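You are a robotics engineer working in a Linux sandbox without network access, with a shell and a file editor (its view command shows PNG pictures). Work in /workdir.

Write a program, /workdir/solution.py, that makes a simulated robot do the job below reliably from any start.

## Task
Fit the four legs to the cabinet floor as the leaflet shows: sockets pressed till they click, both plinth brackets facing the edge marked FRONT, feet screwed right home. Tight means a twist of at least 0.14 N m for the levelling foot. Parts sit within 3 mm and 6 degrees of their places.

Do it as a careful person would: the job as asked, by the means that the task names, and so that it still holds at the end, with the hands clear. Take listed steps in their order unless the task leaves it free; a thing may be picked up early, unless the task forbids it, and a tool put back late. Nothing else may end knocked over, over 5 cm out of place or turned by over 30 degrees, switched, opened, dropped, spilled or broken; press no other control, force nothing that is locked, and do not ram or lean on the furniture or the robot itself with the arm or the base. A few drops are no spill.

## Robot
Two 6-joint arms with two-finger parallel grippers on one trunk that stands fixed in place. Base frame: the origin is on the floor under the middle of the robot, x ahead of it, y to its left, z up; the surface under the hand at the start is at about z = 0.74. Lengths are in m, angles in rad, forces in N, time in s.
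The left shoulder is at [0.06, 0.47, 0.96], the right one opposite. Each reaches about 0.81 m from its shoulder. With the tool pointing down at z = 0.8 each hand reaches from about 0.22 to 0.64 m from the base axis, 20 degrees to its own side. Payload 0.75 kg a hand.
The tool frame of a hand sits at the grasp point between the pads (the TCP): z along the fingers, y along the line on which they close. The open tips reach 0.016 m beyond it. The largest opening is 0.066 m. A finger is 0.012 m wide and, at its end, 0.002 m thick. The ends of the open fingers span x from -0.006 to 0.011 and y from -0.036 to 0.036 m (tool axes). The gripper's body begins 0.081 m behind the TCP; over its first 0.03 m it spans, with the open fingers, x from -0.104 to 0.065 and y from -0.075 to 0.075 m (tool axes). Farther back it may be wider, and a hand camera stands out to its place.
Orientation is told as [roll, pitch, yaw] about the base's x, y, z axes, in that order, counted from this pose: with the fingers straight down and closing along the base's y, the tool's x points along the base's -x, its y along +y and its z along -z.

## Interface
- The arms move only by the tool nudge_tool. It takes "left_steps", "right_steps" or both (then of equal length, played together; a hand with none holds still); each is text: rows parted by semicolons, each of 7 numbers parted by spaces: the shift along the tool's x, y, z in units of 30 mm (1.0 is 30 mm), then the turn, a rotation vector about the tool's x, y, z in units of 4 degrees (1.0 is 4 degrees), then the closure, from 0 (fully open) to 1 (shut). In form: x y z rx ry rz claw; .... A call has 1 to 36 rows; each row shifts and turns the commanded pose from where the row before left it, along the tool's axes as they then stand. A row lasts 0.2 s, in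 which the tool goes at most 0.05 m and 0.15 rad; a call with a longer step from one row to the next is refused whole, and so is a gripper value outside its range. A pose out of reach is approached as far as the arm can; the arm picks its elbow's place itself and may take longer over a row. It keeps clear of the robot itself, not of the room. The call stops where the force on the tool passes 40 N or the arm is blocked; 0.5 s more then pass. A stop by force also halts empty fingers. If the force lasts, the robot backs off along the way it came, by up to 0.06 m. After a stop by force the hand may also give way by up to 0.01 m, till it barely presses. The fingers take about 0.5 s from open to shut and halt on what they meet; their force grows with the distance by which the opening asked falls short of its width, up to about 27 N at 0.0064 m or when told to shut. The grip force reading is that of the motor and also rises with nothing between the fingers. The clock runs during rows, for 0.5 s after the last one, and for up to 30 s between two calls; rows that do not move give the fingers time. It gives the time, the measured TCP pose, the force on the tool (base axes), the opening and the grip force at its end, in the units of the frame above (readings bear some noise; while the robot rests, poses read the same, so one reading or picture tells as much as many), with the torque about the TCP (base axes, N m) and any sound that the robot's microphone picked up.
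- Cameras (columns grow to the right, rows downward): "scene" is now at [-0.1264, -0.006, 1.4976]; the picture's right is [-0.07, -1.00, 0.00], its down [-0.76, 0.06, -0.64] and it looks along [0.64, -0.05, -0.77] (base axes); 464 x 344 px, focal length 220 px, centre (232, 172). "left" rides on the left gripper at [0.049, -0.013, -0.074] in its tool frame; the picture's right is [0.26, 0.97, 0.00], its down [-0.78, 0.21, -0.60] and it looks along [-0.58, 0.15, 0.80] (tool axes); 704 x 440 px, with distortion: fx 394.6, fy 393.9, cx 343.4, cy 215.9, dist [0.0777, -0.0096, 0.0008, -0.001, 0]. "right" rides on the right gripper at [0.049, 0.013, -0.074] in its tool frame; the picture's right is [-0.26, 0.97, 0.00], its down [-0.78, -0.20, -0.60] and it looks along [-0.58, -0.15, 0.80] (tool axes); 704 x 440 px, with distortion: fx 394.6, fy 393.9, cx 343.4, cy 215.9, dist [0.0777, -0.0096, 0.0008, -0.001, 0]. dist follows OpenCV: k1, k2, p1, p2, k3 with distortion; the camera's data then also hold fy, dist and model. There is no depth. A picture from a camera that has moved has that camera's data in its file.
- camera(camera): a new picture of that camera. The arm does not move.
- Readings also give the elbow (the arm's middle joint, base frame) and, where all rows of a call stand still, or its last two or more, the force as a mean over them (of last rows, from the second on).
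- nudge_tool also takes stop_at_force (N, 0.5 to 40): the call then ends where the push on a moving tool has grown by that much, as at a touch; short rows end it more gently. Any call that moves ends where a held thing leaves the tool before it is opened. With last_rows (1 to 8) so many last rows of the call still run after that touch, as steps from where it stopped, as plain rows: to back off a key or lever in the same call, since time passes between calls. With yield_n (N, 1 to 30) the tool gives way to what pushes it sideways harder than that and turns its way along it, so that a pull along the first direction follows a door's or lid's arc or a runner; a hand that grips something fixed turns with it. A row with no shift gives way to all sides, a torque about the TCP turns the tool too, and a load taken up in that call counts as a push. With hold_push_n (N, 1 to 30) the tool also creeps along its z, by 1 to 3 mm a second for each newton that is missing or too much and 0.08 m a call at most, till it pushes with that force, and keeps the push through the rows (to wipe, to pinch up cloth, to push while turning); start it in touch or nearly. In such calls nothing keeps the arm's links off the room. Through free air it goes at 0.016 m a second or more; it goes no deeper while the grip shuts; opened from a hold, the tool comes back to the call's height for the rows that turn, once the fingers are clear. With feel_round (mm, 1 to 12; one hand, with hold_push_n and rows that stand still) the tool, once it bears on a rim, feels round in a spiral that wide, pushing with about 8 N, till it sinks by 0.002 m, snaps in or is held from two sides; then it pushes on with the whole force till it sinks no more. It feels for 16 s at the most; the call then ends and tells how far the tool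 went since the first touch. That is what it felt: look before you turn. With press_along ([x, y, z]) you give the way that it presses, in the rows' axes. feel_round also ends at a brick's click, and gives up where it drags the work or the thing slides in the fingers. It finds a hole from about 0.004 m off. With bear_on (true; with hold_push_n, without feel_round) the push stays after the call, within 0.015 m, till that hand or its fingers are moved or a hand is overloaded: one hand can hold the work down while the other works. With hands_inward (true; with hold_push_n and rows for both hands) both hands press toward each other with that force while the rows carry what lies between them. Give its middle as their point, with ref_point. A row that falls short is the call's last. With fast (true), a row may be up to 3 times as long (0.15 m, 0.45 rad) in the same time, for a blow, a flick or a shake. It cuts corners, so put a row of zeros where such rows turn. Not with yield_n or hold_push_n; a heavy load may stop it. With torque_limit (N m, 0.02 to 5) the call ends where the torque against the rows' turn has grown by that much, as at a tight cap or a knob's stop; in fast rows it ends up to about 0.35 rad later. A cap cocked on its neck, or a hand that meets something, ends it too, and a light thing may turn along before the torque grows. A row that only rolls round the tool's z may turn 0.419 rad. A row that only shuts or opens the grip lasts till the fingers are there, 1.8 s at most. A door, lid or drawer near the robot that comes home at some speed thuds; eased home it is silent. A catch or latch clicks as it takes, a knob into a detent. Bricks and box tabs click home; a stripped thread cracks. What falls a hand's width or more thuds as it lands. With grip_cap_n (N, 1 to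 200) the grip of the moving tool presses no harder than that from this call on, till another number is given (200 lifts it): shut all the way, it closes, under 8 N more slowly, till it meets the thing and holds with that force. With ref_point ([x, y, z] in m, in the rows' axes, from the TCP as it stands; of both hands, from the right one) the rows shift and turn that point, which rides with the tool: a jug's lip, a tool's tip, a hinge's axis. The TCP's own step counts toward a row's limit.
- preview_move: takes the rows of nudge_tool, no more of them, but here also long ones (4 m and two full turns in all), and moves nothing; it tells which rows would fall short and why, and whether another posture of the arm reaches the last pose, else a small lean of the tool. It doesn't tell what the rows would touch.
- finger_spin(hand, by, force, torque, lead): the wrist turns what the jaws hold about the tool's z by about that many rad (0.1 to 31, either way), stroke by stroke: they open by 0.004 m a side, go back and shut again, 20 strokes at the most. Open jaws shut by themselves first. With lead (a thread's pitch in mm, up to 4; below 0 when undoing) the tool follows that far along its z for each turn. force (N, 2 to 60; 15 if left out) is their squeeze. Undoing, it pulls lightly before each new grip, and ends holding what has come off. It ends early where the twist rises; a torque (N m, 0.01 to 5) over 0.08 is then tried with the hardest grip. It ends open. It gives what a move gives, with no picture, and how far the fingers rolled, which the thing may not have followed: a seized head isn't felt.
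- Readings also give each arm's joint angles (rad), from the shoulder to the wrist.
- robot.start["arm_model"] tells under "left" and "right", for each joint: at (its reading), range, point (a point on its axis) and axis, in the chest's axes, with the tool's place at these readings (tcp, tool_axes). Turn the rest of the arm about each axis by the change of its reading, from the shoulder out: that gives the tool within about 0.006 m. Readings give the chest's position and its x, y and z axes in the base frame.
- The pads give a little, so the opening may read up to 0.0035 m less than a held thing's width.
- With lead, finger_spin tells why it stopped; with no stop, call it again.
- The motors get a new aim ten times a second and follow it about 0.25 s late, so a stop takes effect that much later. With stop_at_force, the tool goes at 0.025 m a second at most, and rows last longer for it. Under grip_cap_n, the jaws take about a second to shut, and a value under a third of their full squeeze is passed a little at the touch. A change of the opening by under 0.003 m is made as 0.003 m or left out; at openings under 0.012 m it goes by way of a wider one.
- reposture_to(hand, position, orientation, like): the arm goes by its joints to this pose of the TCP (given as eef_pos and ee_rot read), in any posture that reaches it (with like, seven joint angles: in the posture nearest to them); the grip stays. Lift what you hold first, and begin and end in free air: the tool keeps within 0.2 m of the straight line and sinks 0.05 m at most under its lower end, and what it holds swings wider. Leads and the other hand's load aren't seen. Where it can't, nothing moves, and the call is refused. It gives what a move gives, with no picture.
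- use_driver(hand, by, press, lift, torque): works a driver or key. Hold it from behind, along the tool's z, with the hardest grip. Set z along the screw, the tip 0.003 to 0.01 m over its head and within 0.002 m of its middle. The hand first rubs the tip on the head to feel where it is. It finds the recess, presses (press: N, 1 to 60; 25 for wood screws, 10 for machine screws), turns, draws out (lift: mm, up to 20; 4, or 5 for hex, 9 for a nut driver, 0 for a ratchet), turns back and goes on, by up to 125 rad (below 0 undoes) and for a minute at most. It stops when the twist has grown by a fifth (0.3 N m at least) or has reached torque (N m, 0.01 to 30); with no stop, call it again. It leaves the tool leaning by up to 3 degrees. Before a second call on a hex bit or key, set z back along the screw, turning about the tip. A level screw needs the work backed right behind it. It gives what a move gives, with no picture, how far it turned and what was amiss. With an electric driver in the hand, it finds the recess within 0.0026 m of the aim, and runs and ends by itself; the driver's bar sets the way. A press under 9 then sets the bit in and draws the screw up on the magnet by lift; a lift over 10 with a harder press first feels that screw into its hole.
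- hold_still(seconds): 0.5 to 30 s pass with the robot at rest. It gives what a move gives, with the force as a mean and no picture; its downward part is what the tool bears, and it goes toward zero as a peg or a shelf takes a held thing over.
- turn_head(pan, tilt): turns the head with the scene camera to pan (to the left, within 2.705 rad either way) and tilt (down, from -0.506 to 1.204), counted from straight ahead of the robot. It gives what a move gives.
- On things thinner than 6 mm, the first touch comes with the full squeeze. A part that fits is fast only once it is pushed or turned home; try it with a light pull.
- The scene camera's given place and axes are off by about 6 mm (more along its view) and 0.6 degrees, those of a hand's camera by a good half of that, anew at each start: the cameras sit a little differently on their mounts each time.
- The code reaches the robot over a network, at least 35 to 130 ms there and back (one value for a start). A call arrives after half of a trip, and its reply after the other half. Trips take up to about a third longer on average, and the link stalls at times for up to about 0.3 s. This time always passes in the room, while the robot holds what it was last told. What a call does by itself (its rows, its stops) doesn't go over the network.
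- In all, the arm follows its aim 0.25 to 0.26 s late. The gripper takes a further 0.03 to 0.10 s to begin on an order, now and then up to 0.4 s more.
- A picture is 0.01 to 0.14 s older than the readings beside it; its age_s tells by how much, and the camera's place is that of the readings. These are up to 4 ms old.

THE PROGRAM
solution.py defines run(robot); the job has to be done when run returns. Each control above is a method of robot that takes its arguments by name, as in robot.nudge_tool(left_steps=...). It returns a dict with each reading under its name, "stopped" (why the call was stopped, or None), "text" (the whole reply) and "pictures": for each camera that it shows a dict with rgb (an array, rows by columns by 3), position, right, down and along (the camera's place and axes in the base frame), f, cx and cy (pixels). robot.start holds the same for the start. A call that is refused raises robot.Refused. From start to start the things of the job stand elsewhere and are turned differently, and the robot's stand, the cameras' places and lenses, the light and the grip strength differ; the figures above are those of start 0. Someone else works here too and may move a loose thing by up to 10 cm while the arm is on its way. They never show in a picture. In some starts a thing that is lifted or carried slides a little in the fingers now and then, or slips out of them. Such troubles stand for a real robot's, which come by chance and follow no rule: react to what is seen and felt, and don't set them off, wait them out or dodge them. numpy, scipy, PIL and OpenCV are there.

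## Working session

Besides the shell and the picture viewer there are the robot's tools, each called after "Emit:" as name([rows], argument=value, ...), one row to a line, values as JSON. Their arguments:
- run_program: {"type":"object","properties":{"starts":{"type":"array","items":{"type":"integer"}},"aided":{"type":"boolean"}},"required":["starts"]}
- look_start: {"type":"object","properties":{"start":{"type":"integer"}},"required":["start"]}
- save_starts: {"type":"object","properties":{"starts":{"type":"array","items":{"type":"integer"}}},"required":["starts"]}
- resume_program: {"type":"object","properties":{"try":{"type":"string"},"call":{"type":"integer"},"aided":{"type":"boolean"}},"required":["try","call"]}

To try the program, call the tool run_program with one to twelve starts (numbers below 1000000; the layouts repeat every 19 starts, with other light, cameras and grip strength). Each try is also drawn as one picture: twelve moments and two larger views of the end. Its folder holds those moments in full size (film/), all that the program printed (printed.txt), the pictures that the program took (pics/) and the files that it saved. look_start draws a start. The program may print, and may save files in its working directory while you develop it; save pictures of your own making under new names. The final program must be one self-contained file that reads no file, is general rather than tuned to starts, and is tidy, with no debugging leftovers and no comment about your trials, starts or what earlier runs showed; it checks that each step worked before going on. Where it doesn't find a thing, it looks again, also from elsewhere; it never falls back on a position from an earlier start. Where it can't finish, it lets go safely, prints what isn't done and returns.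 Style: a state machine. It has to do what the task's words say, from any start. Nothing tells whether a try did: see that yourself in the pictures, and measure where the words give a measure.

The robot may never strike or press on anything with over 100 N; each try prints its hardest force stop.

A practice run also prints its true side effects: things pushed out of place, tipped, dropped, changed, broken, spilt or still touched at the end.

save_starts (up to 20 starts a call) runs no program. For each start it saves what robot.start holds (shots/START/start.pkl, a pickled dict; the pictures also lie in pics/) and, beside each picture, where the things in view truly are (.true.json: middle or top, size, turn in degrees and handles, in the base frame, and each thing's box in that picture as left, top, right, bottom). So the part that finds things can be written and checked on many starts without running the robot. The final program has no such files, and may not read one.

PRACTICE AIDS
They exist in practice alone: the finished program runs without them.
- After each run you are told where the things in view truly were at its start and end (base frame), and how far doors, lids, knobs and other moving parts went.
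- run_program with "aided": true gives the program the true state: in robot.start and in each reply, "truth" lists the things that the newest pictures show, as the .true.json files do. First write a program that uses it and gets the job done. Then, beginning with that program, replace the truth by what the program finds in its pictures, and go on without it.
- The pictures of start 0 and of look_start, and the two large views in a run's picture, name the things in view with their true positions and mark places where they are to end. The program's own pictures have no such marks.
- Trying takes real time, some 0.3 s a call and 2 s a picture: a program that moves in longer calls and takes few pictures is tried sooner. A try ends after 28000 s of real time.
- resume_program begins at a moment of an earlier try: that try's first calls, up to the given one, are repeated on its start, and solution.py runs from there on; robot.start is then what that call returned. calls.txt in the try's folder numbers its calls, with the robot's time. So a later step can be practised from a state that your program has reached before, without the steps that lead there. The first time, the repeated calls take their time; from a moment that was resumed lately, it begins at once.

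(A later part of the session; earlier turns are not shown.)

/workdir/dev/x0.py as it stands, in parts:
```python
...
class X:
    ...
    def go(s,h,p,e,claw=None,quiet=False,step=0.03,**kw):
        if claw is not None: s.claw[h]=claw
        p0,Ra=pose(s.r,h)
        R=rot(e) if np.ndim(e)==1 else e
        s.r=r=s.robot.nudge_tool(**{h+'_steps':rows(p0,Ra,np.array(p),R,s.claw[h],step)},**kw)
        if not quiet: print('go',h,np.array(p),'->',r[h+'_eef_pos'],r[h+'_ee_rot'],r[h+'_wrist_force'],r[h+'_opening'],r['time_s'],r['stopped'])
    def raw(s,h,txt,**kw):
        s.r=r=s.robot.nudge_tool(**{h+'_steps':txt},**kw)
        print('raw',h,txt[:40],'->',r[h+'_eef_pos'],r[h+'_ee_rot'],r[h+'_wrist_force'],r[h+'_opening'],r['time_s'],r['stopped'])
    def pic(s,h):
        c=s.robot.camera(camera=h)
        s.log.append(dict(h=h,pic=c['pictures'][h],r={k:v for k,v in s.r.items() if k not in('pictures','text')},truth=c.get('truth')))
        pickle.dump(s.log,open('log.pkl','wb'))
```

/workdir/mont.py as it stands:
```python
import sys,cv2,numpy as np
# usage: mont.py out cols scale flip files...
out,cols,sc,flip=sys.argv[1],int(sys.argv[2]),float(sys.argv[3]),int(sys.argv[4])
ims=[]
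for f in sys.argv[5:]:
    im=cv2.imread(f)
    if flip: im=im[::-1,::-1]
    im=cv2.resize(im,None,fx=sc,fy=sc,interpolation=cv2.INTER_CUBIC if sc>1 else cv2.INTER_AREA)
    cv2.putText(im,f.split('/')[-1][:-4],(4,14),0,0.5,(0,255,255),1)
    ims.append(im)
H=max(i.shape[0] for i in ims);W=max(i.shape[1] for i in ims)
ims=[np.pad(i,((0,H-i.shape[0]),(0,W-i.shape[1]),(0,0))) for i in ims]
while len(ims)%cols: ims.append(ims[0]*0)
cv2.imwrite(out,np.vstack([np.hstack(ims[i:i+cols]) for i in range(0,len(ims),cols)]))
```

View /workdir/tmp/m.png

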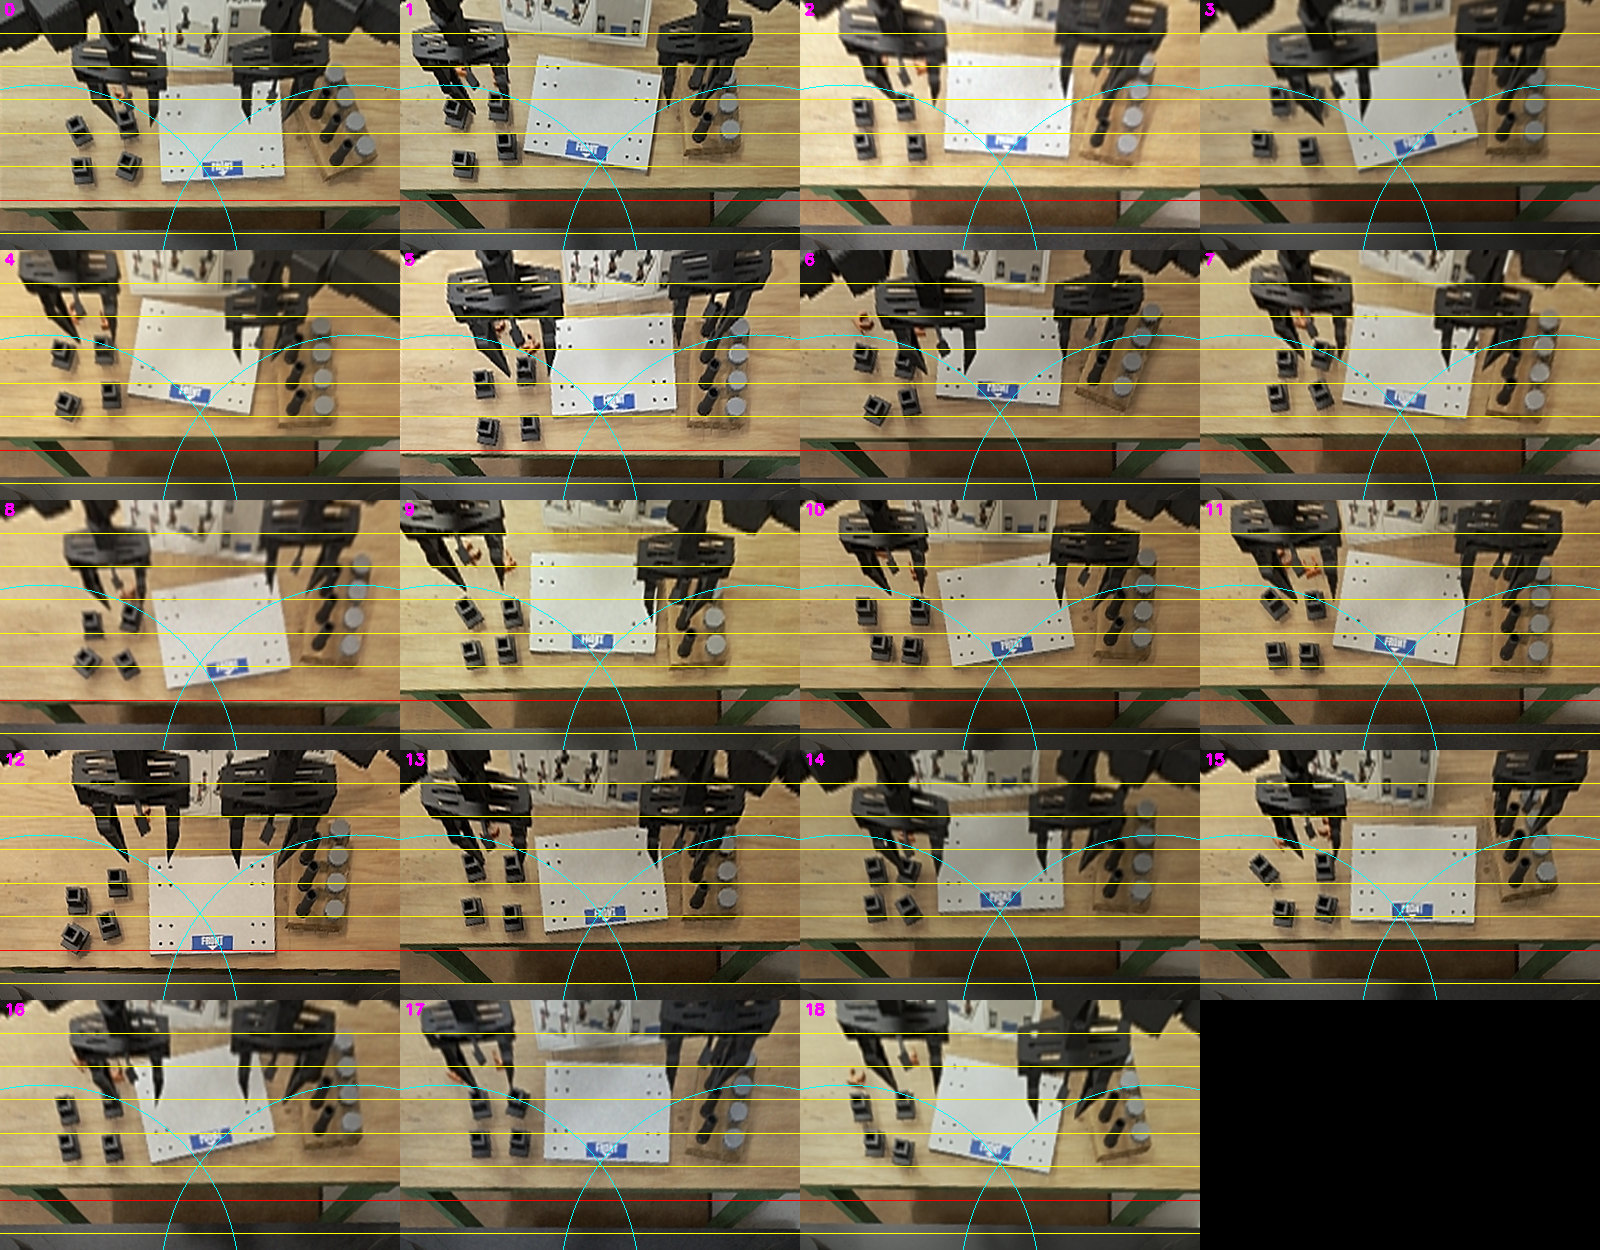

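```bash
cd /workdir; cat > solution.py <<'EOF'
import sys; sys.path.insert(0,'/workdir/dev')
from x0 import *
def run(robot):
    x=X(robot)
    d=np.radians
    # board views
    x.go('right',[0.35,-0.35,1.05],[0,0,0])
    x.go('left',[0.42,0.10,0.95],[0,0.15,-0.3]); x.pic('left')
    x.go('left',[0.36,0.0,0.98],[0,0.2,-0.2]); x.pic('left')
    x.go('left',[0.42,0.09,0.82],[0,0.0,0]); x.pic('left')
    # socket views
    x.go('left',[0.402,0.206,0.85],[0,0,d(-24)]); x.pic('left')
    x.go('left',[0.402,0.206,0.80],[0,0,d(-24)]); x.pic('left')
    x.go('left',[0.402,0.206,0.773],[0,0,d(-24)],step=0.01); x.pic('left')
    x.raw('left','0 0 0 0 0 0 1'); x.claw['left']=1; x.pic('left')
    x.go('left',[0.402,0.206,0.85],[0,0,d(-24)]); x.pic('left')
    x.go('left',[0.35,0.03,1.0],[0,0,0.2]); x.pic('left')
    x.go('right',[0.33,-0.07,0.99],[0,-0.9,1.3]); x.pic('right')
    x.go('right',[0.33,-0.06,0.93],[0,-1.2,1.3]); x.pic('right')
    x.go('left',[0.35,0.03,1.0],[0,0,-1.3]); x.pic('right')
    x.go('right',[0.33,-0.07,0.99],[0,-0.9,1.3]); x.pic('right')
    x.go('right',[0.35,-0.35,1.05],[0,0,0])
    x.go('left',[0.402,0.206,0.85],[0,0,d(-24)])
    x.go('left',[0.402,0.206,0.773],[0,0,d(-24)],step=0.01)
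    x.raw('left','0 0 0 0 0 0 0'); x.claw['left']=0
    x.go('left',[0.402,0.206,0.9],[0,0,d(-24)])
    # tube
    x.go('right',[0.407,-0.402,0.90],[0,0,d(22)]); x.pic('right')
    x.go('right',[0.407,-0.402,0.815],[0,0,d(22)],step=0.01); x.pic('right')
    x.raw('right','0 0 0 0 0 0 1'); x.claw['right']=1; x.pic('right')
    x.go('right',[0.407,-0.402,0.90],[0,0,d(22)],step=0.01); x.pic('right')
    x.go('right',[0.35,-0.03,1.02],[0,0,-0.2]); x.pic('right')
    x.go('left',[0.33,0.07,0.97],[0,-0.9,-1.3]); x.pic('left')
    x.go('left',[0.33,0.06,0.91],[0,-1.2,-1.3]); x.pic('left')
    x.go('right',[0.35,-0.03,1.02],[0,0,1.3]); x.pic('left')
    x.go('left',[0.33,0.07,0.97],[0,-0.9,-1.3]); x.pic('left')
    x.go('left',[0.35,0.3,1.0],[0,0,0])
    x.go('right',[0.40,-0.05,0.9],[0,0,0]); x.pic('right')
    x.go('right',[0.40,-0.05,0.82],[0,0,0],step=0.01,stop_at_force=4); x.pic('right')
    x.raw('right','0 0 0 0 0 0 0'); x.claw['right']=0; x.pic('right')
    x.go('right',[0.40,-0.05,0.95],[0,0,0],step=0.01); x.pic('right')
    # foot
    x.go('right',[0.439,-0.48,0.95],[0,0,d(22)])
    x.go('right',[0.439,-0.48,0.85],[0,0,d(22)]); x.pic('right')
    x.go('right',[0.439,-0.48,0.788],[0,0,d(22)],step=0.01); x.pic('right')
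    x.raw('right','0 0 0 0 0 0 1'); x.claw['right']=1; x.pic('right')
    x.go('right',[0.439,-0.48,0.90],[0,0,d(22)],step=0.01); x.pic('right')
    x.go('right',[0.35,-0.03,1.02],[0,0,-0.2]); x.pic('right')
    x.go('left',[0.33,0.07,1.0],[0,-0.9,-1.3]); x.pic('left')
    x.go('left',[0.33,0.06,0.95],[0,-1.2,-1.3]); x.pic('left')
    x.go('left',[0.35,0.3,1.0],[0,0,0])
    x.go('right',[0.43,-0.13,0.95],[0,0,0]); 
    x.go('right',[0.43,-0.13,0.83],[0,0,0]); x.pic('right')
    x.go('right',[0.43,-0.13,0.79],[0,0,0],step=0.01,stop_at_force=4); x.pic('right')
    x.raw('right','0 0 0 0 0 0 0'); x.claw['right']=0; x.pic('right')
    x.go('right',[0.43,-0.13,0.9],[0,0,0],step=0.01); x.pic('right')
EOF
```

```text
(no output)
```

Emit:
run_program(starts=[0], aided=true)

```text
start 0: the program ran to its end; ended at 103 s after 84 calls; force stops 0; side effects: none; picture: runs/005_start0/film.png
truly, at the start (base frame, m): cabinet floor middle [0.504, -0.067, 0.749], turned -87.0 degrees; leg tube middle [0.407, -0.402, 0.788], turned -68.0 degrees; leg tube middle [0.477, -0.374, 0.788], turned -68.0 degrees; leg tube middle [0.546, -0.346, 0.788], turned -68.0 degrees; leg tube middle [0.616, -0.318, 0.788], turned -68.0 degrees; plinth bracket middle [0.632, 0.228, 0.748], turned -60.0 degrees; plinth bracket middle [0.72, 0.3, 0.748], turned -158.0 degrees; leg socket middle [0.402, 0.206, 0.76], turned -114.0 degrees; levelling foot middle [0.439, -0.48, 0.767], turned -68.0 degrees; leg socket middle [0.391, 0.342, 0.76], turned -86.0 degrees; levelling foot middle [0.508, -0.452, 0.767], turned -68.0 degrees; leg socket middle [0.527, 0.21, 0.76], turned -76.0 degrees; levelling foot middle [0.578, -0.424, 0.767], turned -68.0 degrees; leg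 socket middle [0.508, 0.352, 0.76], turned -64.0 degrees; levelling foot middle [0.647, -0.395, 0.767], turned -68.0 degrees; leg rack middle [0.527, -0.399, 0.754], turned -68.0 degrees
truly, at the end (base frame, m): cabinet floor middle [0.504, -0.067, 0.749], turned -87.0 degrees; leg tube middle [0.408, -0.052, 0.8], turned -91.0 degrees; leg tube middle [0.473, -0.374, 0.788], turned -68.0 degrees; leg tube middle [0.543, -0.347, 0.788], turned -68.0 degrees; leg tube middle [0.613, -0.319, 0.788], turned -68.0 degrees; plinth bracket middle [0.632, 0.228, 0.748], turned -60.0 degrees; plinth bracket middle [0.72, 0.3, 0.748], turned -158.0 degrees; leg socket middle [0.413, 0.204, 0.76], turned -113.0 degrees; levelling foot middle [0.433, -0.136, 0.779], turned -90.0 degrees; leg socket middle [0.391, 0.342, 0.76], turned -86.0 degrees; levelling foot middle [0.504, -0.453, 0.767], turned -68.0 degrees; leg socket middle [0.527, 0.21, 0.76], turned -76.0 degrees; levelling foot middle [0.574, -0.425, 0.767], turned -68.0 degrees; leg socket middle [0.508, 0.352, 0.76], turned -64.0 degrees; levelling foot middle [0.644, -0.397, 0.767], turned -68.0 degrees; leg rack middle [0.523, -0.4, 0.754], turned -68.0 degrees
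[0.9, 0.4, -2.2] 0.066 55.2 None
go left [0.35 0.3  1.  ] -> [0.3468, 0.2979, 1.0074] [-0.016, -0.014, -0.014] [-2.4, 1.5, -1.0] 0.066 58.4 None
go right [ 0.4  -0.05  0.9 ] -> [0.4003, -0.0494, 0.9019] [0.009, -0.002, 0.018] [-0.3, 1.1, 1.2] 0.0306 61.1 None
go right [ 0.4  -0.05  0.82] -> [0.402, -0.0474, 0.8276] [0.01, -0.002, -0.005] [1.9, 3.3, 3.7] 0.0306 65.3 stopped in row 9 (right hand): the force on the tool changed by as much as was asked; the commanded pose now lies on the row's line, as far along as the tool got
raw right 0 0 0 0 0 0 0 -> [0.402, -0.0482, 0.8277] [0.007, -0.002, -0.005] [-0.8, -1.1, 0.2] 0.0656 66.3 None
go right [ 0.4  -0.05  0.95] -> [0.399, -0.0517, 0.9375] [-0.017, 0.019, -0.004] [-1.2, 0.2, -2.1] 0.0656 69.5 None
go right [ 0.439 -0.48   0.95 ] -> [0.4386, -0.4772, 0.9512] [0.035, -0.022, 0.382] [1.8, 0.7, -0.3] 0.0656 73.2 None
go right [ 0.439 -0.48   0.85 ] -> [0.4434, -0.4805, 0.8566] [-0.004, -0.021, 0.382] [0.5, 0.4, 2.0] 0.0656 74.5 None
go right [ 0.439 -0.48   0.788] -> [0.4401, -0.4811, 0.7877] [-0.002, -0.002, 0.384] [1.1, 0.2, 1.2] 0.0656 76.5 None
raw right 0 0 0 0 0 0 1 -> [0.439, -0.481, 0.7868] [0.0, 0.0, 0.384] [0.0, -1.3, 6.0] 0.0515 78.0 None
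go right [ 0.439 -0.48   0.9  ] -> [0.4322, -0.4791, 0.8878] [0.014, 0.035, 0.388] [-0.9, 1.2, -2.6] 0.0515 81.0 None
go right [ 0.35 -0.03  1.02] -> [0.3495, -0.0298, 1.0171] [-0.017, -0.028, -0.192] [-3.1, -4.9, -1.8] 0.0515 84.8 None
go left [0.33 0.07 1.  ] -> [0.3291, 0.076, 0.9969] [0.005, -0.888, -1.298] [-1.6, 2.0, -0.4] 0.066 88.1 None
go left [0.33 0.06 0.95] -> [0.3317, 0.0512, 0.9564] [0.04, -1.206, -1.355] [0.1, -0.6, 2.0] 0.066 89.3 None
go left [0.35 0.3  1.  ] -> [0.3444, 0.3027, 0.9944] [-0.01, 0.014, -0.002] [-3.2, 0.4, 0.0] 0.066 93.0 None
go right [ 0.43 -0.13  0.95] -> [0.4337, -0.1285, 0.9407] [-0.009, 0.01, -0.007] [4.3, 4.0, 0.8] 0.0515 94.5 None
go right [ 0.43 -0.13  0.83] -> [0.4314, -0.1281, 0.8448] [0.024, -0.014, -0.004] [0.9, 0.1, 1.8] 0.0515 95.8 None
go right [ 0.43 -0.13  0.79] -> [0.4298, -0.1315, 0.8] [0.002, -0.003, 0.003] [2.0, 0.9, 1.0] 0.0515 98.7 stopped in row 6 (right hand): the force on the tool changed by as much as was asked; the commanded pose now lies on the row's line, as far along as the tool got
raw right 0 0 0 0 0 0 0 -> [0.4276, -0.1335, 0.8] [-0.009, 0.007, 0.003] [-1.2, -1.6, 0.2] 0.0656 99.7 None
go right [ 0.43 -0.13  0.9 ] -> [0.4278, -0.1317, 0.886] [-0.019, 0.017, 0.005] [-0.6, 0.5, -0.7] 0.0656 102.5 None
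```

```bash
cd /workdir; P=runs/005_start0/pics; ls $P/*.png | xargs -n1 basename | tr '\n' ' '; F=($(ls $P/*.png | grep -v 000_)); python3 mont.py tmp/m.png 3 0.8 1 ${F[@]:0:13}; python3 mont.py tmp/m2.png 3 0.8 1 ${F[@]:13:15}; grep -n "0 0 0 0 0 0 1" runs/005_start0/printed.txt
```

```text
000_left.png 000_right.png 000_scene.png 003_left.png 005_left.png 008_left.png 010_left.png 012_left.png 014_left.png 017_left.png 019_left.png 021_left.png 024_right.png 026_right.png 028_right.png 031_right.png 040_right.png 042_right.png 044_right.png 047_right.png 049_right.png 052_left.png 054_left.png 056_left.png 059_left.png 063_right.png 065_right.png 068_right.png 070_right.png 074_right.png 076_right.png 078_right.png 081_right.png 083_right.png 086_left.png 088_left.png 093_right.png 095_right.png 098_right.png 100_right.png 8:raw left 0 0 0 0 0 0 1 -> [0.4004, 0.2076, 0.7692] [0.0, 0.003, -0.424] [-1.8, 1.3, 1.6] 0.0557 12.2 None
22:raw right 0 0 0 0 0 0 1 -> [0.4072, -0.4036, 0.8148] [0.0, 0.002, 0.386] [-0.3, 0.3, 4.6] 0.0306 40.7 None
37:raw right 0 0 0 0 0 0 1 -> [0.439, -0.481, 0.7868] [0.0, 0.0, 0.384] [0.0, -1.3, 6.0] 0.0515 78.0 None
```

View /workdir/tmp/m.png

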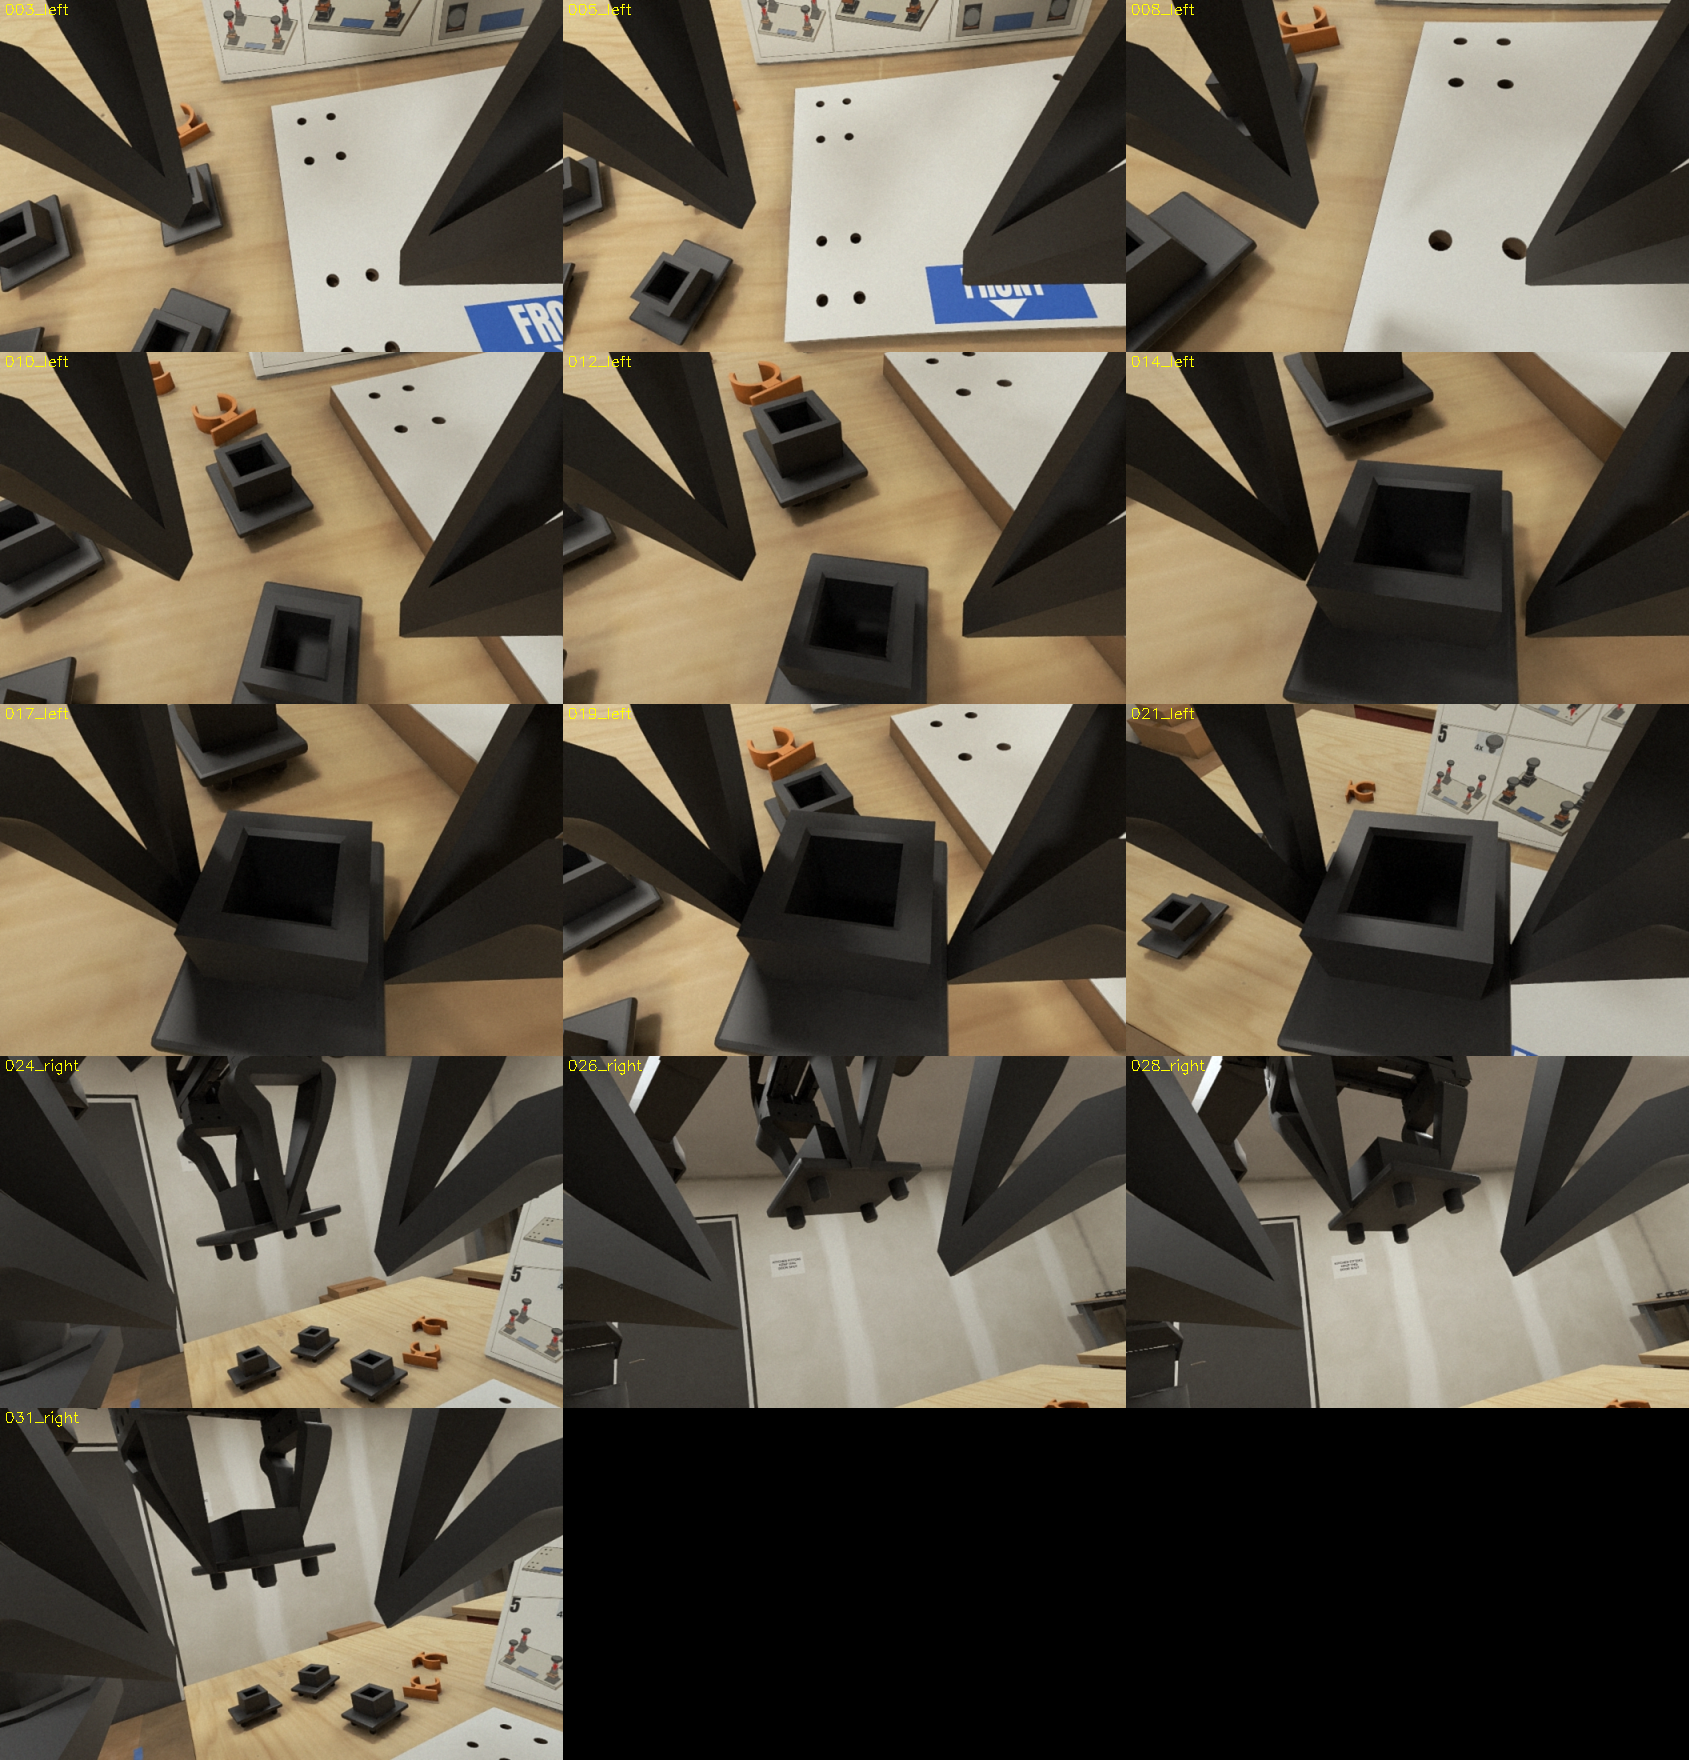

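View /workdir/tmp/m2.png

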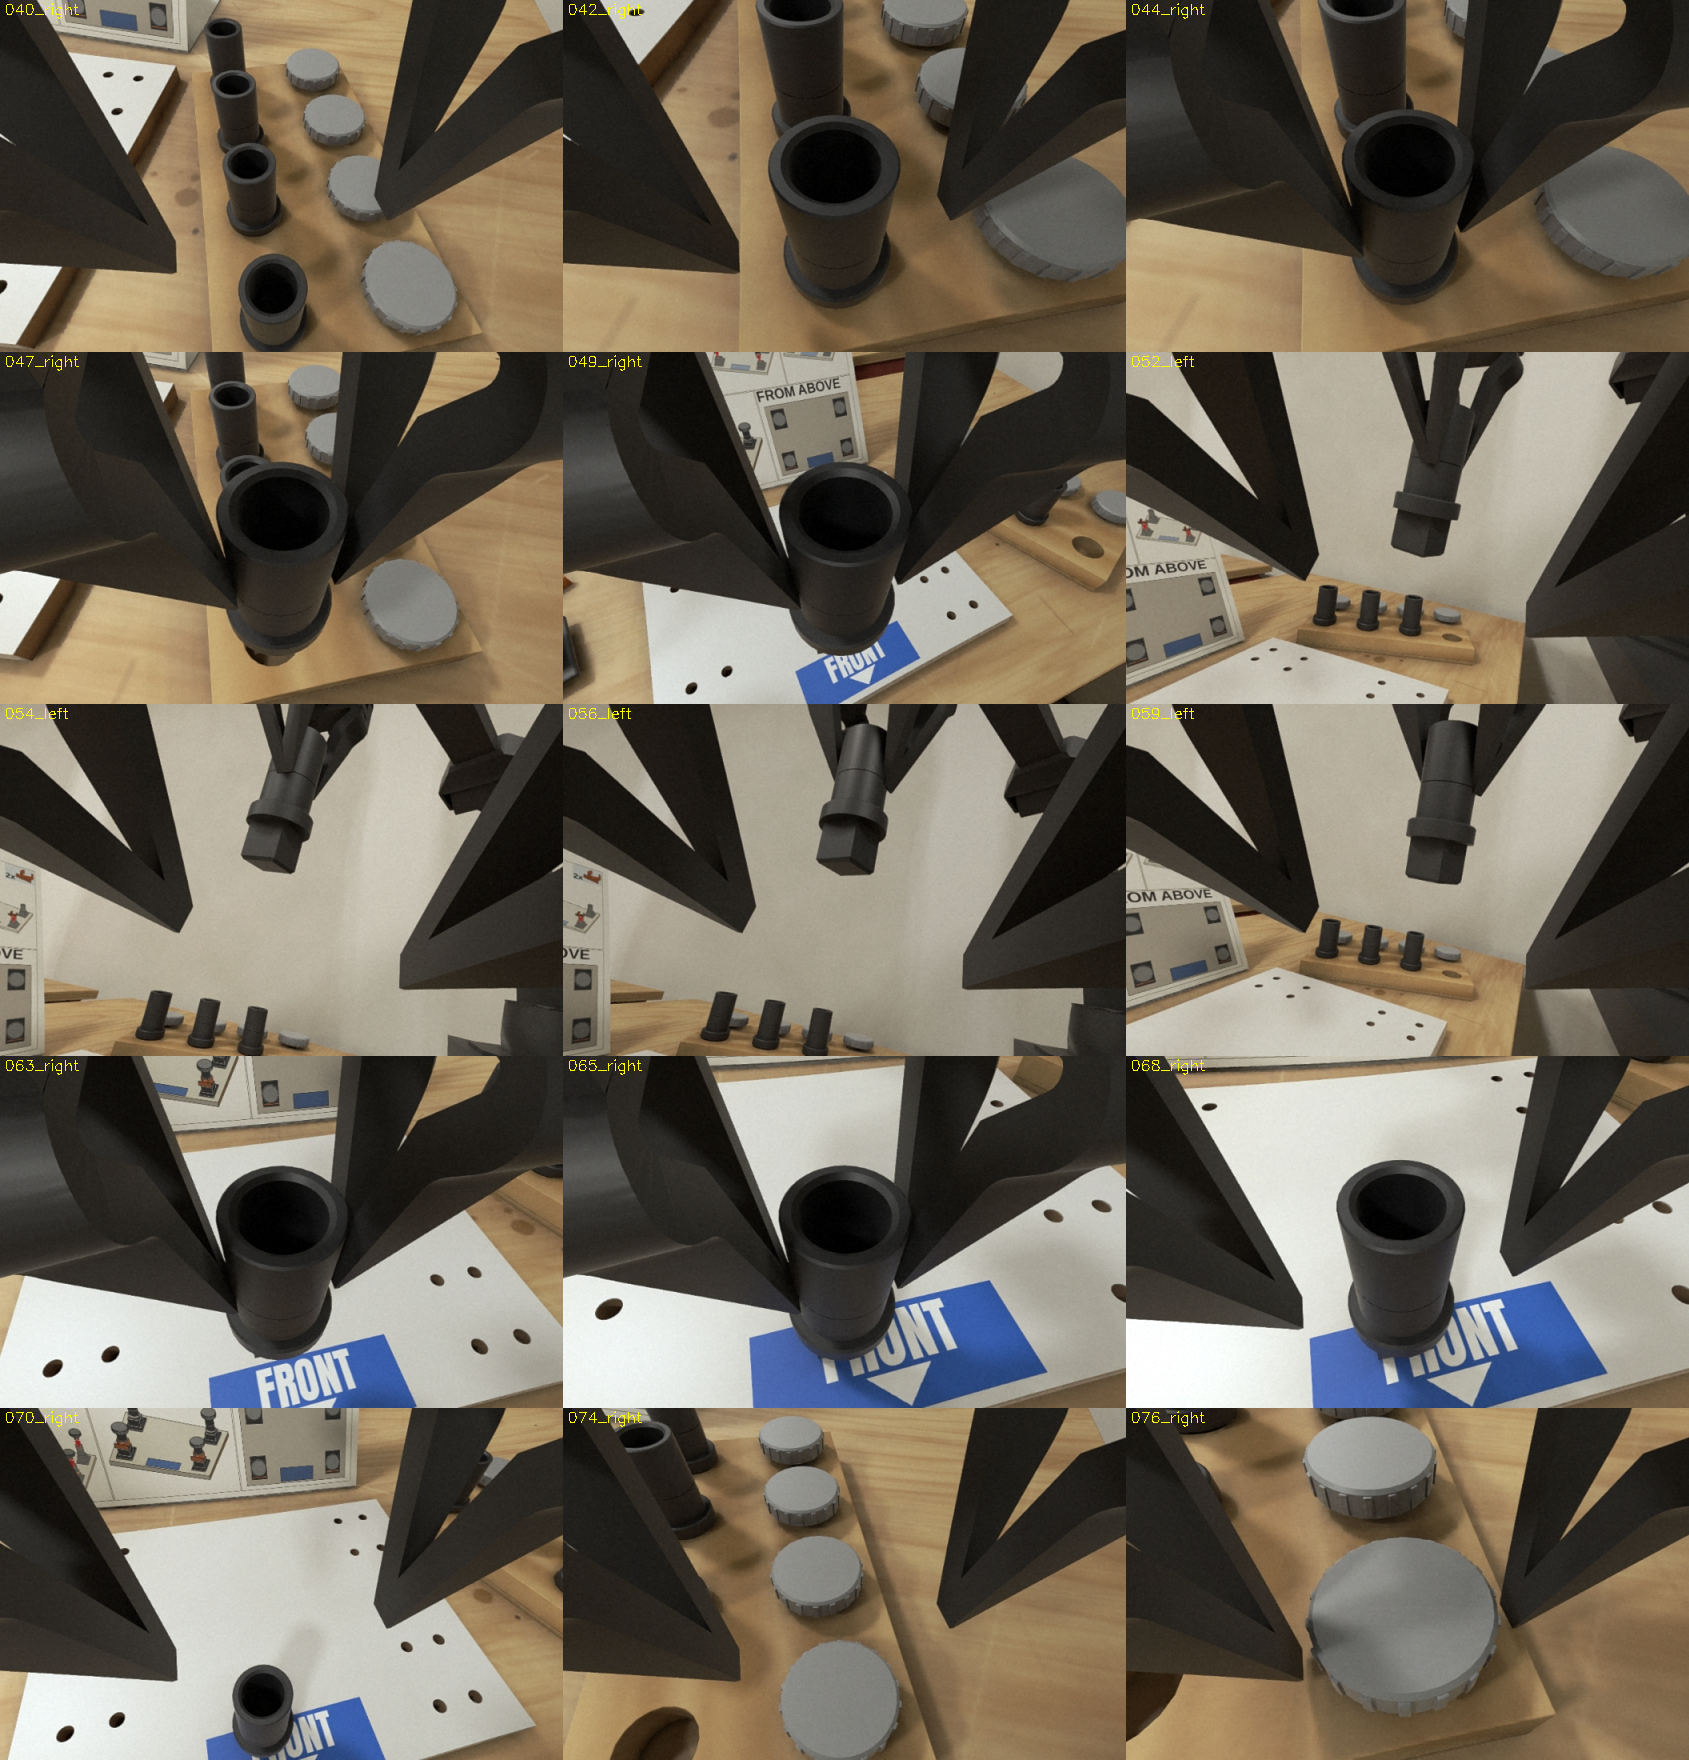

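```bash
cd /workdir; P=runs/005_start0/pics; python3 - <<'EOF'
import cv2,numpy as np
P='/workdir/runs/005_start0/pics/'
def crop(n,x,y,w,h,s,g=0.6):
    im=cv2.imread(P+n+'.png')[::-1,::-1][y:y+h,x:x+w]
    im=(255*(im/255.)**g).astype(np.uint8)
    return cv2.resize(im,None,fx=s,fy=s,interpolation=cv2.INTER_CUBIC)
a=np.hstack([crop('086_left',270,60,220,200,2),crop('088_left',270,20,220,200,2),crop('054_left',250,20,220,200,2),crop('059_left',280,30,220,200,2)])
b=np.hstack([crop('031_right',220,60,220,200,2),crop('028_right',240,60,220,200,2),cv2.resize(crop('095_right',110,0,484,440,1),(440,400)),cv2.resize(crop('100_right',110,0,484,440,1),(440,400))])
cv2.imwrite('/workdir/tmp/m.png',np.vstack([a,b]))
EOF
cat > solution.py <<'EOF'
import sys; sys.path.insert(0,'/workdir/dev')
from x0 import *
def run(robot):
    x=X(robot)
    def tr():
        c=robot.camera(camera='scene')
        print([ (t['centre'],t['yaw']) for t in c['truth'] if t['name']=='cabinet floor'] if isinstance(c['truth'],list) else c['truth'])
    x.go('left',[0.47,0.13,0.85],[0,0,0],claw=1)
    x.go('right',[0.47,-0.14,0.85],[0,0,0],claw=1)
    x.go('left',[0.47,0.13,0.785],[0,0,0],step=0.01)
    x.go('right',[0.47,-0.14,0.785],[0,0,0],step=0.01)
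    x.go('left',[0.47,0.13,0.76],[0,0,0],step=0.003,stop_at_force=5)
    x.go('right',[0.47,-0.14,0.76],[0,0,0],step=0.003,stop_at_force=5)
    tr()
    for f in (6,12,20):
        s=';'.join(['0 0 0 0 0 0 1']*6+['0.15 0 0 0 0 0 1']*8)
        x.r=r=robot.nudge_tool(left_steps=s,right_steps=s,hold_push_n=f)
        print(r['text'])
        tr()
    x.go('left',[0.4,0.13,0.9],[0,0,0]); x.go('right',[0.4,-0.14,0.9],[0,0,0])
EOF
```

```text
(no output)
```

View /workdir/tmp/m.png

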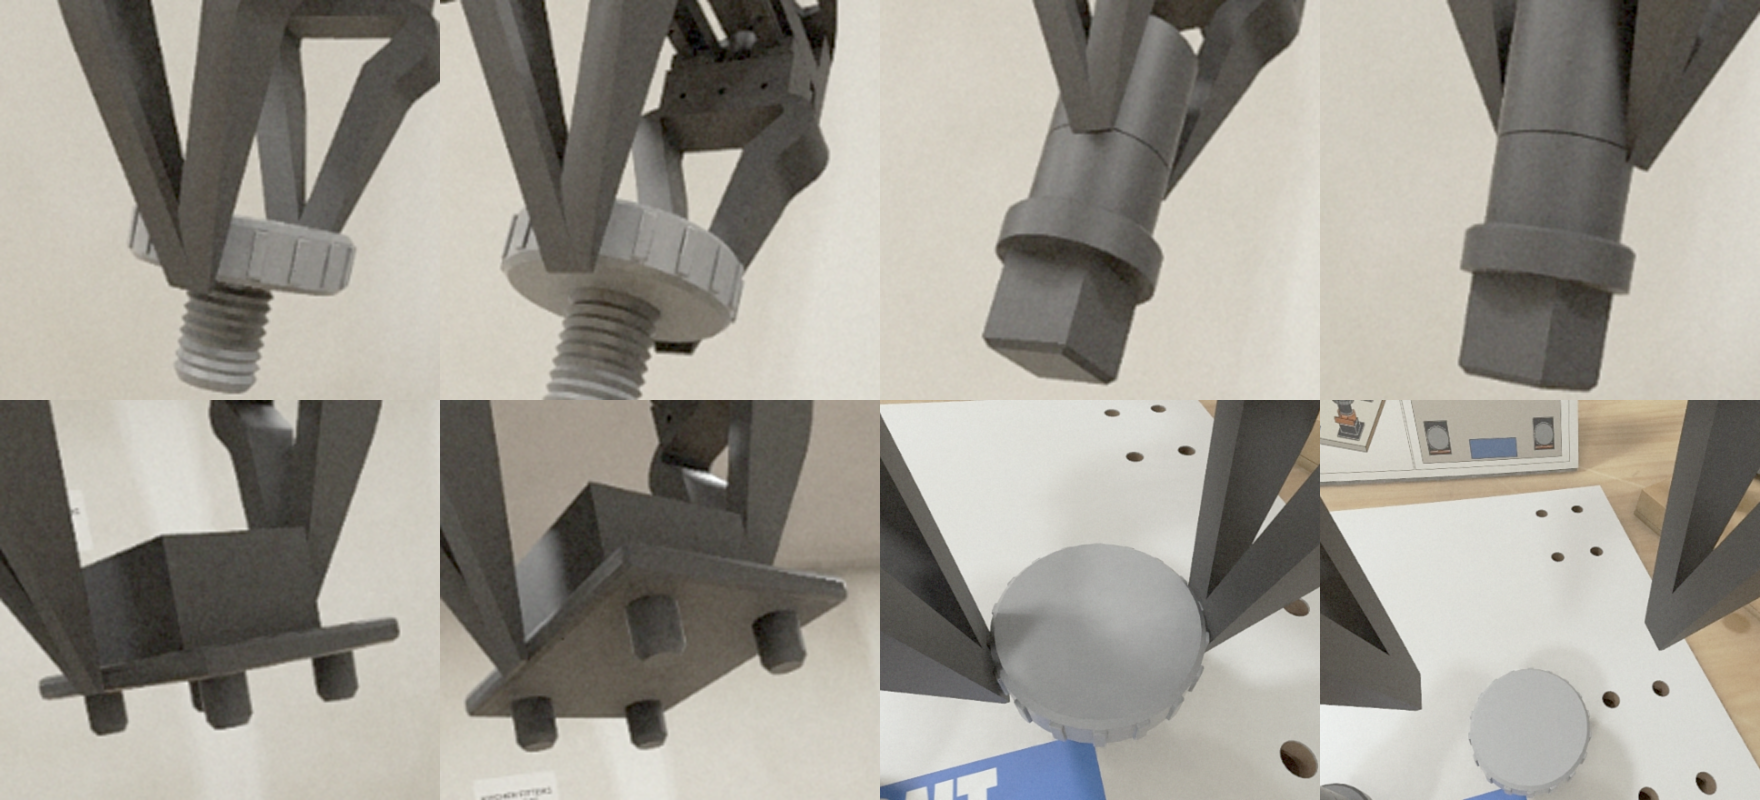

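Emit:
run_program(starts=[1], aided=true)

```text
start 1: the program ran to its end; ended at 26 s after 15 calls; force stops 0; side effects: none; picture: runs/006_start1/film.png
truly, at the start (base frame, m): cabinet floor middle [0.549, 0.004, 0.749], turned -100.0 degrees; leg tube middle [0.469, -0.301, 0.788], turned -86.0 degrees; leg tube middle [0.543, -0.296, 0.788], turned -86.0 degrees; leg tube middle [0.618, -0.291, 0.788], turned -86.0 degrees; leg tube middle [0.693, -0.286, 0.788], turned -86.0 degrees; plinth bracket middle [0.669, 0.277, 0.748], turned -74.0 degrees; plinth bracket middle [0.694, 0.387, 0.748], turned -105.0 degrees; leg socket middle [0.454, 0.256, 0.76], turned -88.0 degrees; levelling foot middle [0.474, -0.385, 0.767], turned -86.0 degrees; leg socket middle [0.403, 0.38, 0.76], turned -98.0 degrees; levelling foot middle [0.549, -0.38, 0.767], turned -86.0 degrees; leg socket middle [0.567, 0.277, 0.76], turned -96.0 degrees; levelling foot middle [0.624, -0.375, 0.767], turned -86.0 degrees; leg socket middle [0.549, 0.399, 0.76], turned -107.0 degrees; levelling foot middle [0.699, -0.37, 0.767], turned -86.0 degrees; leg rack middle [0.584, -0.336, 0.754], turned -86.0 degrees
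truly, at the end (base frame, m): cabinet floor middle [0.487, -0.014, 0.749], turned -108.0 degrees; leg tube middle [0.469, -0.301, 0.788], turned -86.0 degrees; leg tube middle [0.543, -0.296, 0.788], turned -86.0 degrees; leg tube middle [0.618, -0.291, 0.788], turned -86.0 degrees; plinth bracket middle [0.669, 0.277, 0.748], turned -74.0 degrees; plinth bracket middle [0.694, 0.387, 0.748], turned -105.0 degrees; leg socket middle [0.454, 0.256, 0.76], turned -88.0 degrees; levelling foot middle [0.474, -0.385, 0.767], turned -86.0 degrees; leg socket middle [0.403, 0.38, 0.76], turned -98.0 degrees; levelling foot middle [0.549, -0.38, 0.767], turned -86.0 degrees; leg socket middle [0.567, 0.277, 0.76], turned -96.0 degrees; levelling foot middle [0.624, -0.375, 0.767], turned -86.0 degrees; leg socket middle [0.549, 0.399, 0.76], turned -107.0 degrees; leg rack middle [0.584, -0.336, 0.754], turned -86.0 degrees
t_opening: 0.0
right_gripper_force: 22.8
right_joint angles: [0.702, 0.771, 0.0, 1.36, -0.007, 0.948, 0.716]
right_elbow: [0.2517, -0.3071, 1.133]
left joints allow a turn about the tool's z of: [3.665, -2.269]
right joints allow a turn about the tool's z of: [2.269, -3.665]
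chest position: [0.0, 0.0002, 0.9598]
chest axes: [[1.0, 0.0, 0.0], [0.0, 1.0, 0.0], [0.0, 0.0, 1.0]]
head pan, tilt: [-0.101, 0.983]
[([0.541, 0.002, 0.749], -101.0)]
time_s: 19.5
left_eef_pos: [0.4254, 0.1333, 0.7716]
left_ee_rot: [-0.04, -0.054, 0.028]
left_wrist_force: [6.5, -0.7, 14.6]
left_ft_torque: [-0.04, 0.08, 0.0]
left_opening: 0.0
left_gripper_force: 23.0
left_joint angles: [0.749, 0.712, 0.0, 1.489, -0.012, 0.874, 0.782]
left_elbow: [0.2368, 0.306, 1.1482]
right_eef_pos: [0.4346, -0.1381, 0.7744]
right_ee_rot: [0.054, -0.08, -0.026]
right_wrist_force: [10.1, 2.4, 12.6]
right_ft_torque: [-0.07, -0.14, 0.02]
right_opening: 0.0
right_gripper_force: 23.4
right_joint angles: [0.731, 0.703, 0.0, 1.497, -0.021, 0.845, 0.768]
right_elbow: [0.2379, -0.3099, 1.15]
left joints allow a turn about the tool's z of: [3.84, -2.269]
right joints allow a turn about the tool's z of: [2.269, -3.84]
chest position: [-0.0001, 0.0002, 0.9598]
chest axes: [[1.0, 0.0, 0.0001], [0.0, 1.0, 0.0], [-0.0001, 0.0, 1.0]]
head pan, tilt: [-0.101, 0.983]
[([0.524, -0.003, 0.749], -103.0)]
time_s: 23.0
left_eef_pos: [0.4005, 0.1324, 0.7713]
left_ee_rot: [-0.057, -0.075, 0.04]
left_wrist_force: [9.4, 1.7, 20.2]
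left_ft_torque: [0.0, -0.12, 0.02]
left_opening: 0.0
left_gripper_force: 23.3
left_joint angles: [0.787, 0.654, 0.0, 1.609, -0.023, 0.785, 0.84]
left_elbow: [0.2222, 0.307, 1.1619]
right_eef_pos: [0.4148, -0.1384, 0.7743]
right_ee_rot: [0.077, -0.105, -0.047]
right_wrist_force: [14.2, 0.5, 21.0]
right_ft_torque: [-0.12, -0.2, 0.04]
right_opening: 0.0
right_gripper_force: 22.8
right_joint angles: [0.761, 0.648, 0.0, 1.613, -0.033, 0.754, 0.826]
right_elbow: [0.2263, -0.3121, 1.1629]
left joints allow a turn about the tool's z of: [3.84, -2.094]
right joints allow a turn about the tool's z of: [2.094, -3.84]
chest position: [-0.0002, 0.0002, 0.9598]
chest axes: [[1.0, 0.0, 0.0002], [0.0, 1.0, 0.0], [-0.0002, 0.0, 1.0]]
head pan, tilt: [-0.101, 0.983]
[([0.509, -0.007, 0.749], -105.0)]
go left [0.4  0.13 0.9 ] -> [0.3684, 0.1223, 0.8611] [0.066, 0.077, -0.035] [-0.5, -0.3, -0.6] 0.0 24.6 None
go right [ 0.4  -0.14  0.9 ] -> [0.3639, -0.1329, 0.8577] [-0.073, 0.098, 0.033] [0.6, -0.4, -1.9] 0.0 26.1 None
```

```bash
cd /workdir; cat > solution.py <<'EOF'
import sys; sys.path.insert(0,'/workdir/dev')
from x0 import *
def run(robot):
    x=X(robot)
    rng=np.random.default_rng(0)
    x.pic('left'); x.pic('right')
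    print(robot.preview_move(left_steps='0 0 0 0 0 0 0')['text'])
    for h,s in (('left',1),('right',-1)):
        o='right' if s==1 else 'left'
        x.go(o,[0.30,-0.40*s,1.05],[0,0,0])
        poses=[([0.36,0.0,0.98],[0,0.2,-0.2]),([0.40,0.10,0.92],[0,0,0]),([0.36,0.14,0.84],[0,0,0]),([0.38,0.10,0.82],[0,0,-0.5]),([0.45,0.12,0.86],[0,0,-1.0]),
               ([0.50,0.15,0.90],[0,0,-1.5]),([0.52,0.14,0.88],[0,0,-2.2]),([0.52,0.14,0.84],[0,0,0]),([0.48,0.14,0.80],[0,0,0]),([0.38,0.0,0.86],[0,0,0]),([0.38,0.02,0.90],[0,0,0.5]),
               ([0.45,0.0,0.86],[0.2*-1,-0.2,0.0]),([0.33,0.2,0.95],[0,0.1,-0.6]),([0.45,0.25,0.95],[0,0,-1.1]),([0.55,0.10,0.84],[-0.1,-0.3,0]),([0.36,0.14,0.84],[0,0,0])]
        for i,(p,e) in enumerate(poses):
            p=np.array(p)*[1,s,1]; e=np.array(e)*[s,1,s]
            x.go(h,p,e,quiet=True)
            x.pic(h)
        # small reversals
        for d in ['0.4 0 0','-0.4 0 0','0 0.4 0','0 -0.4 0','0 0 0.5','0 0 -0.5']:
            x.raw(h,d+' 0 0 0 0;0 0 0 0 0 0 0'); x.pic(h)
        for d in ['0 0 2','0 0 -2']:
            x.raw(h,'0 0 0 '+d+' 0;0 0 0 0 0 0 0'); x.pic(h)
        x.go(h,np.array([0.36,0.0,0.88]),[0,0,0],quiet=True)
        for cl in (0.25,0.5,0.75,1,0):
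            x.raw(h,'0 0 0 0 0 0 %g;0 0 0 0 0 0 %g;0 0 0 0 0 0 %g'%(cl,cl,cl)); x.pic(h)
EOF
```

```text
(no output)
```

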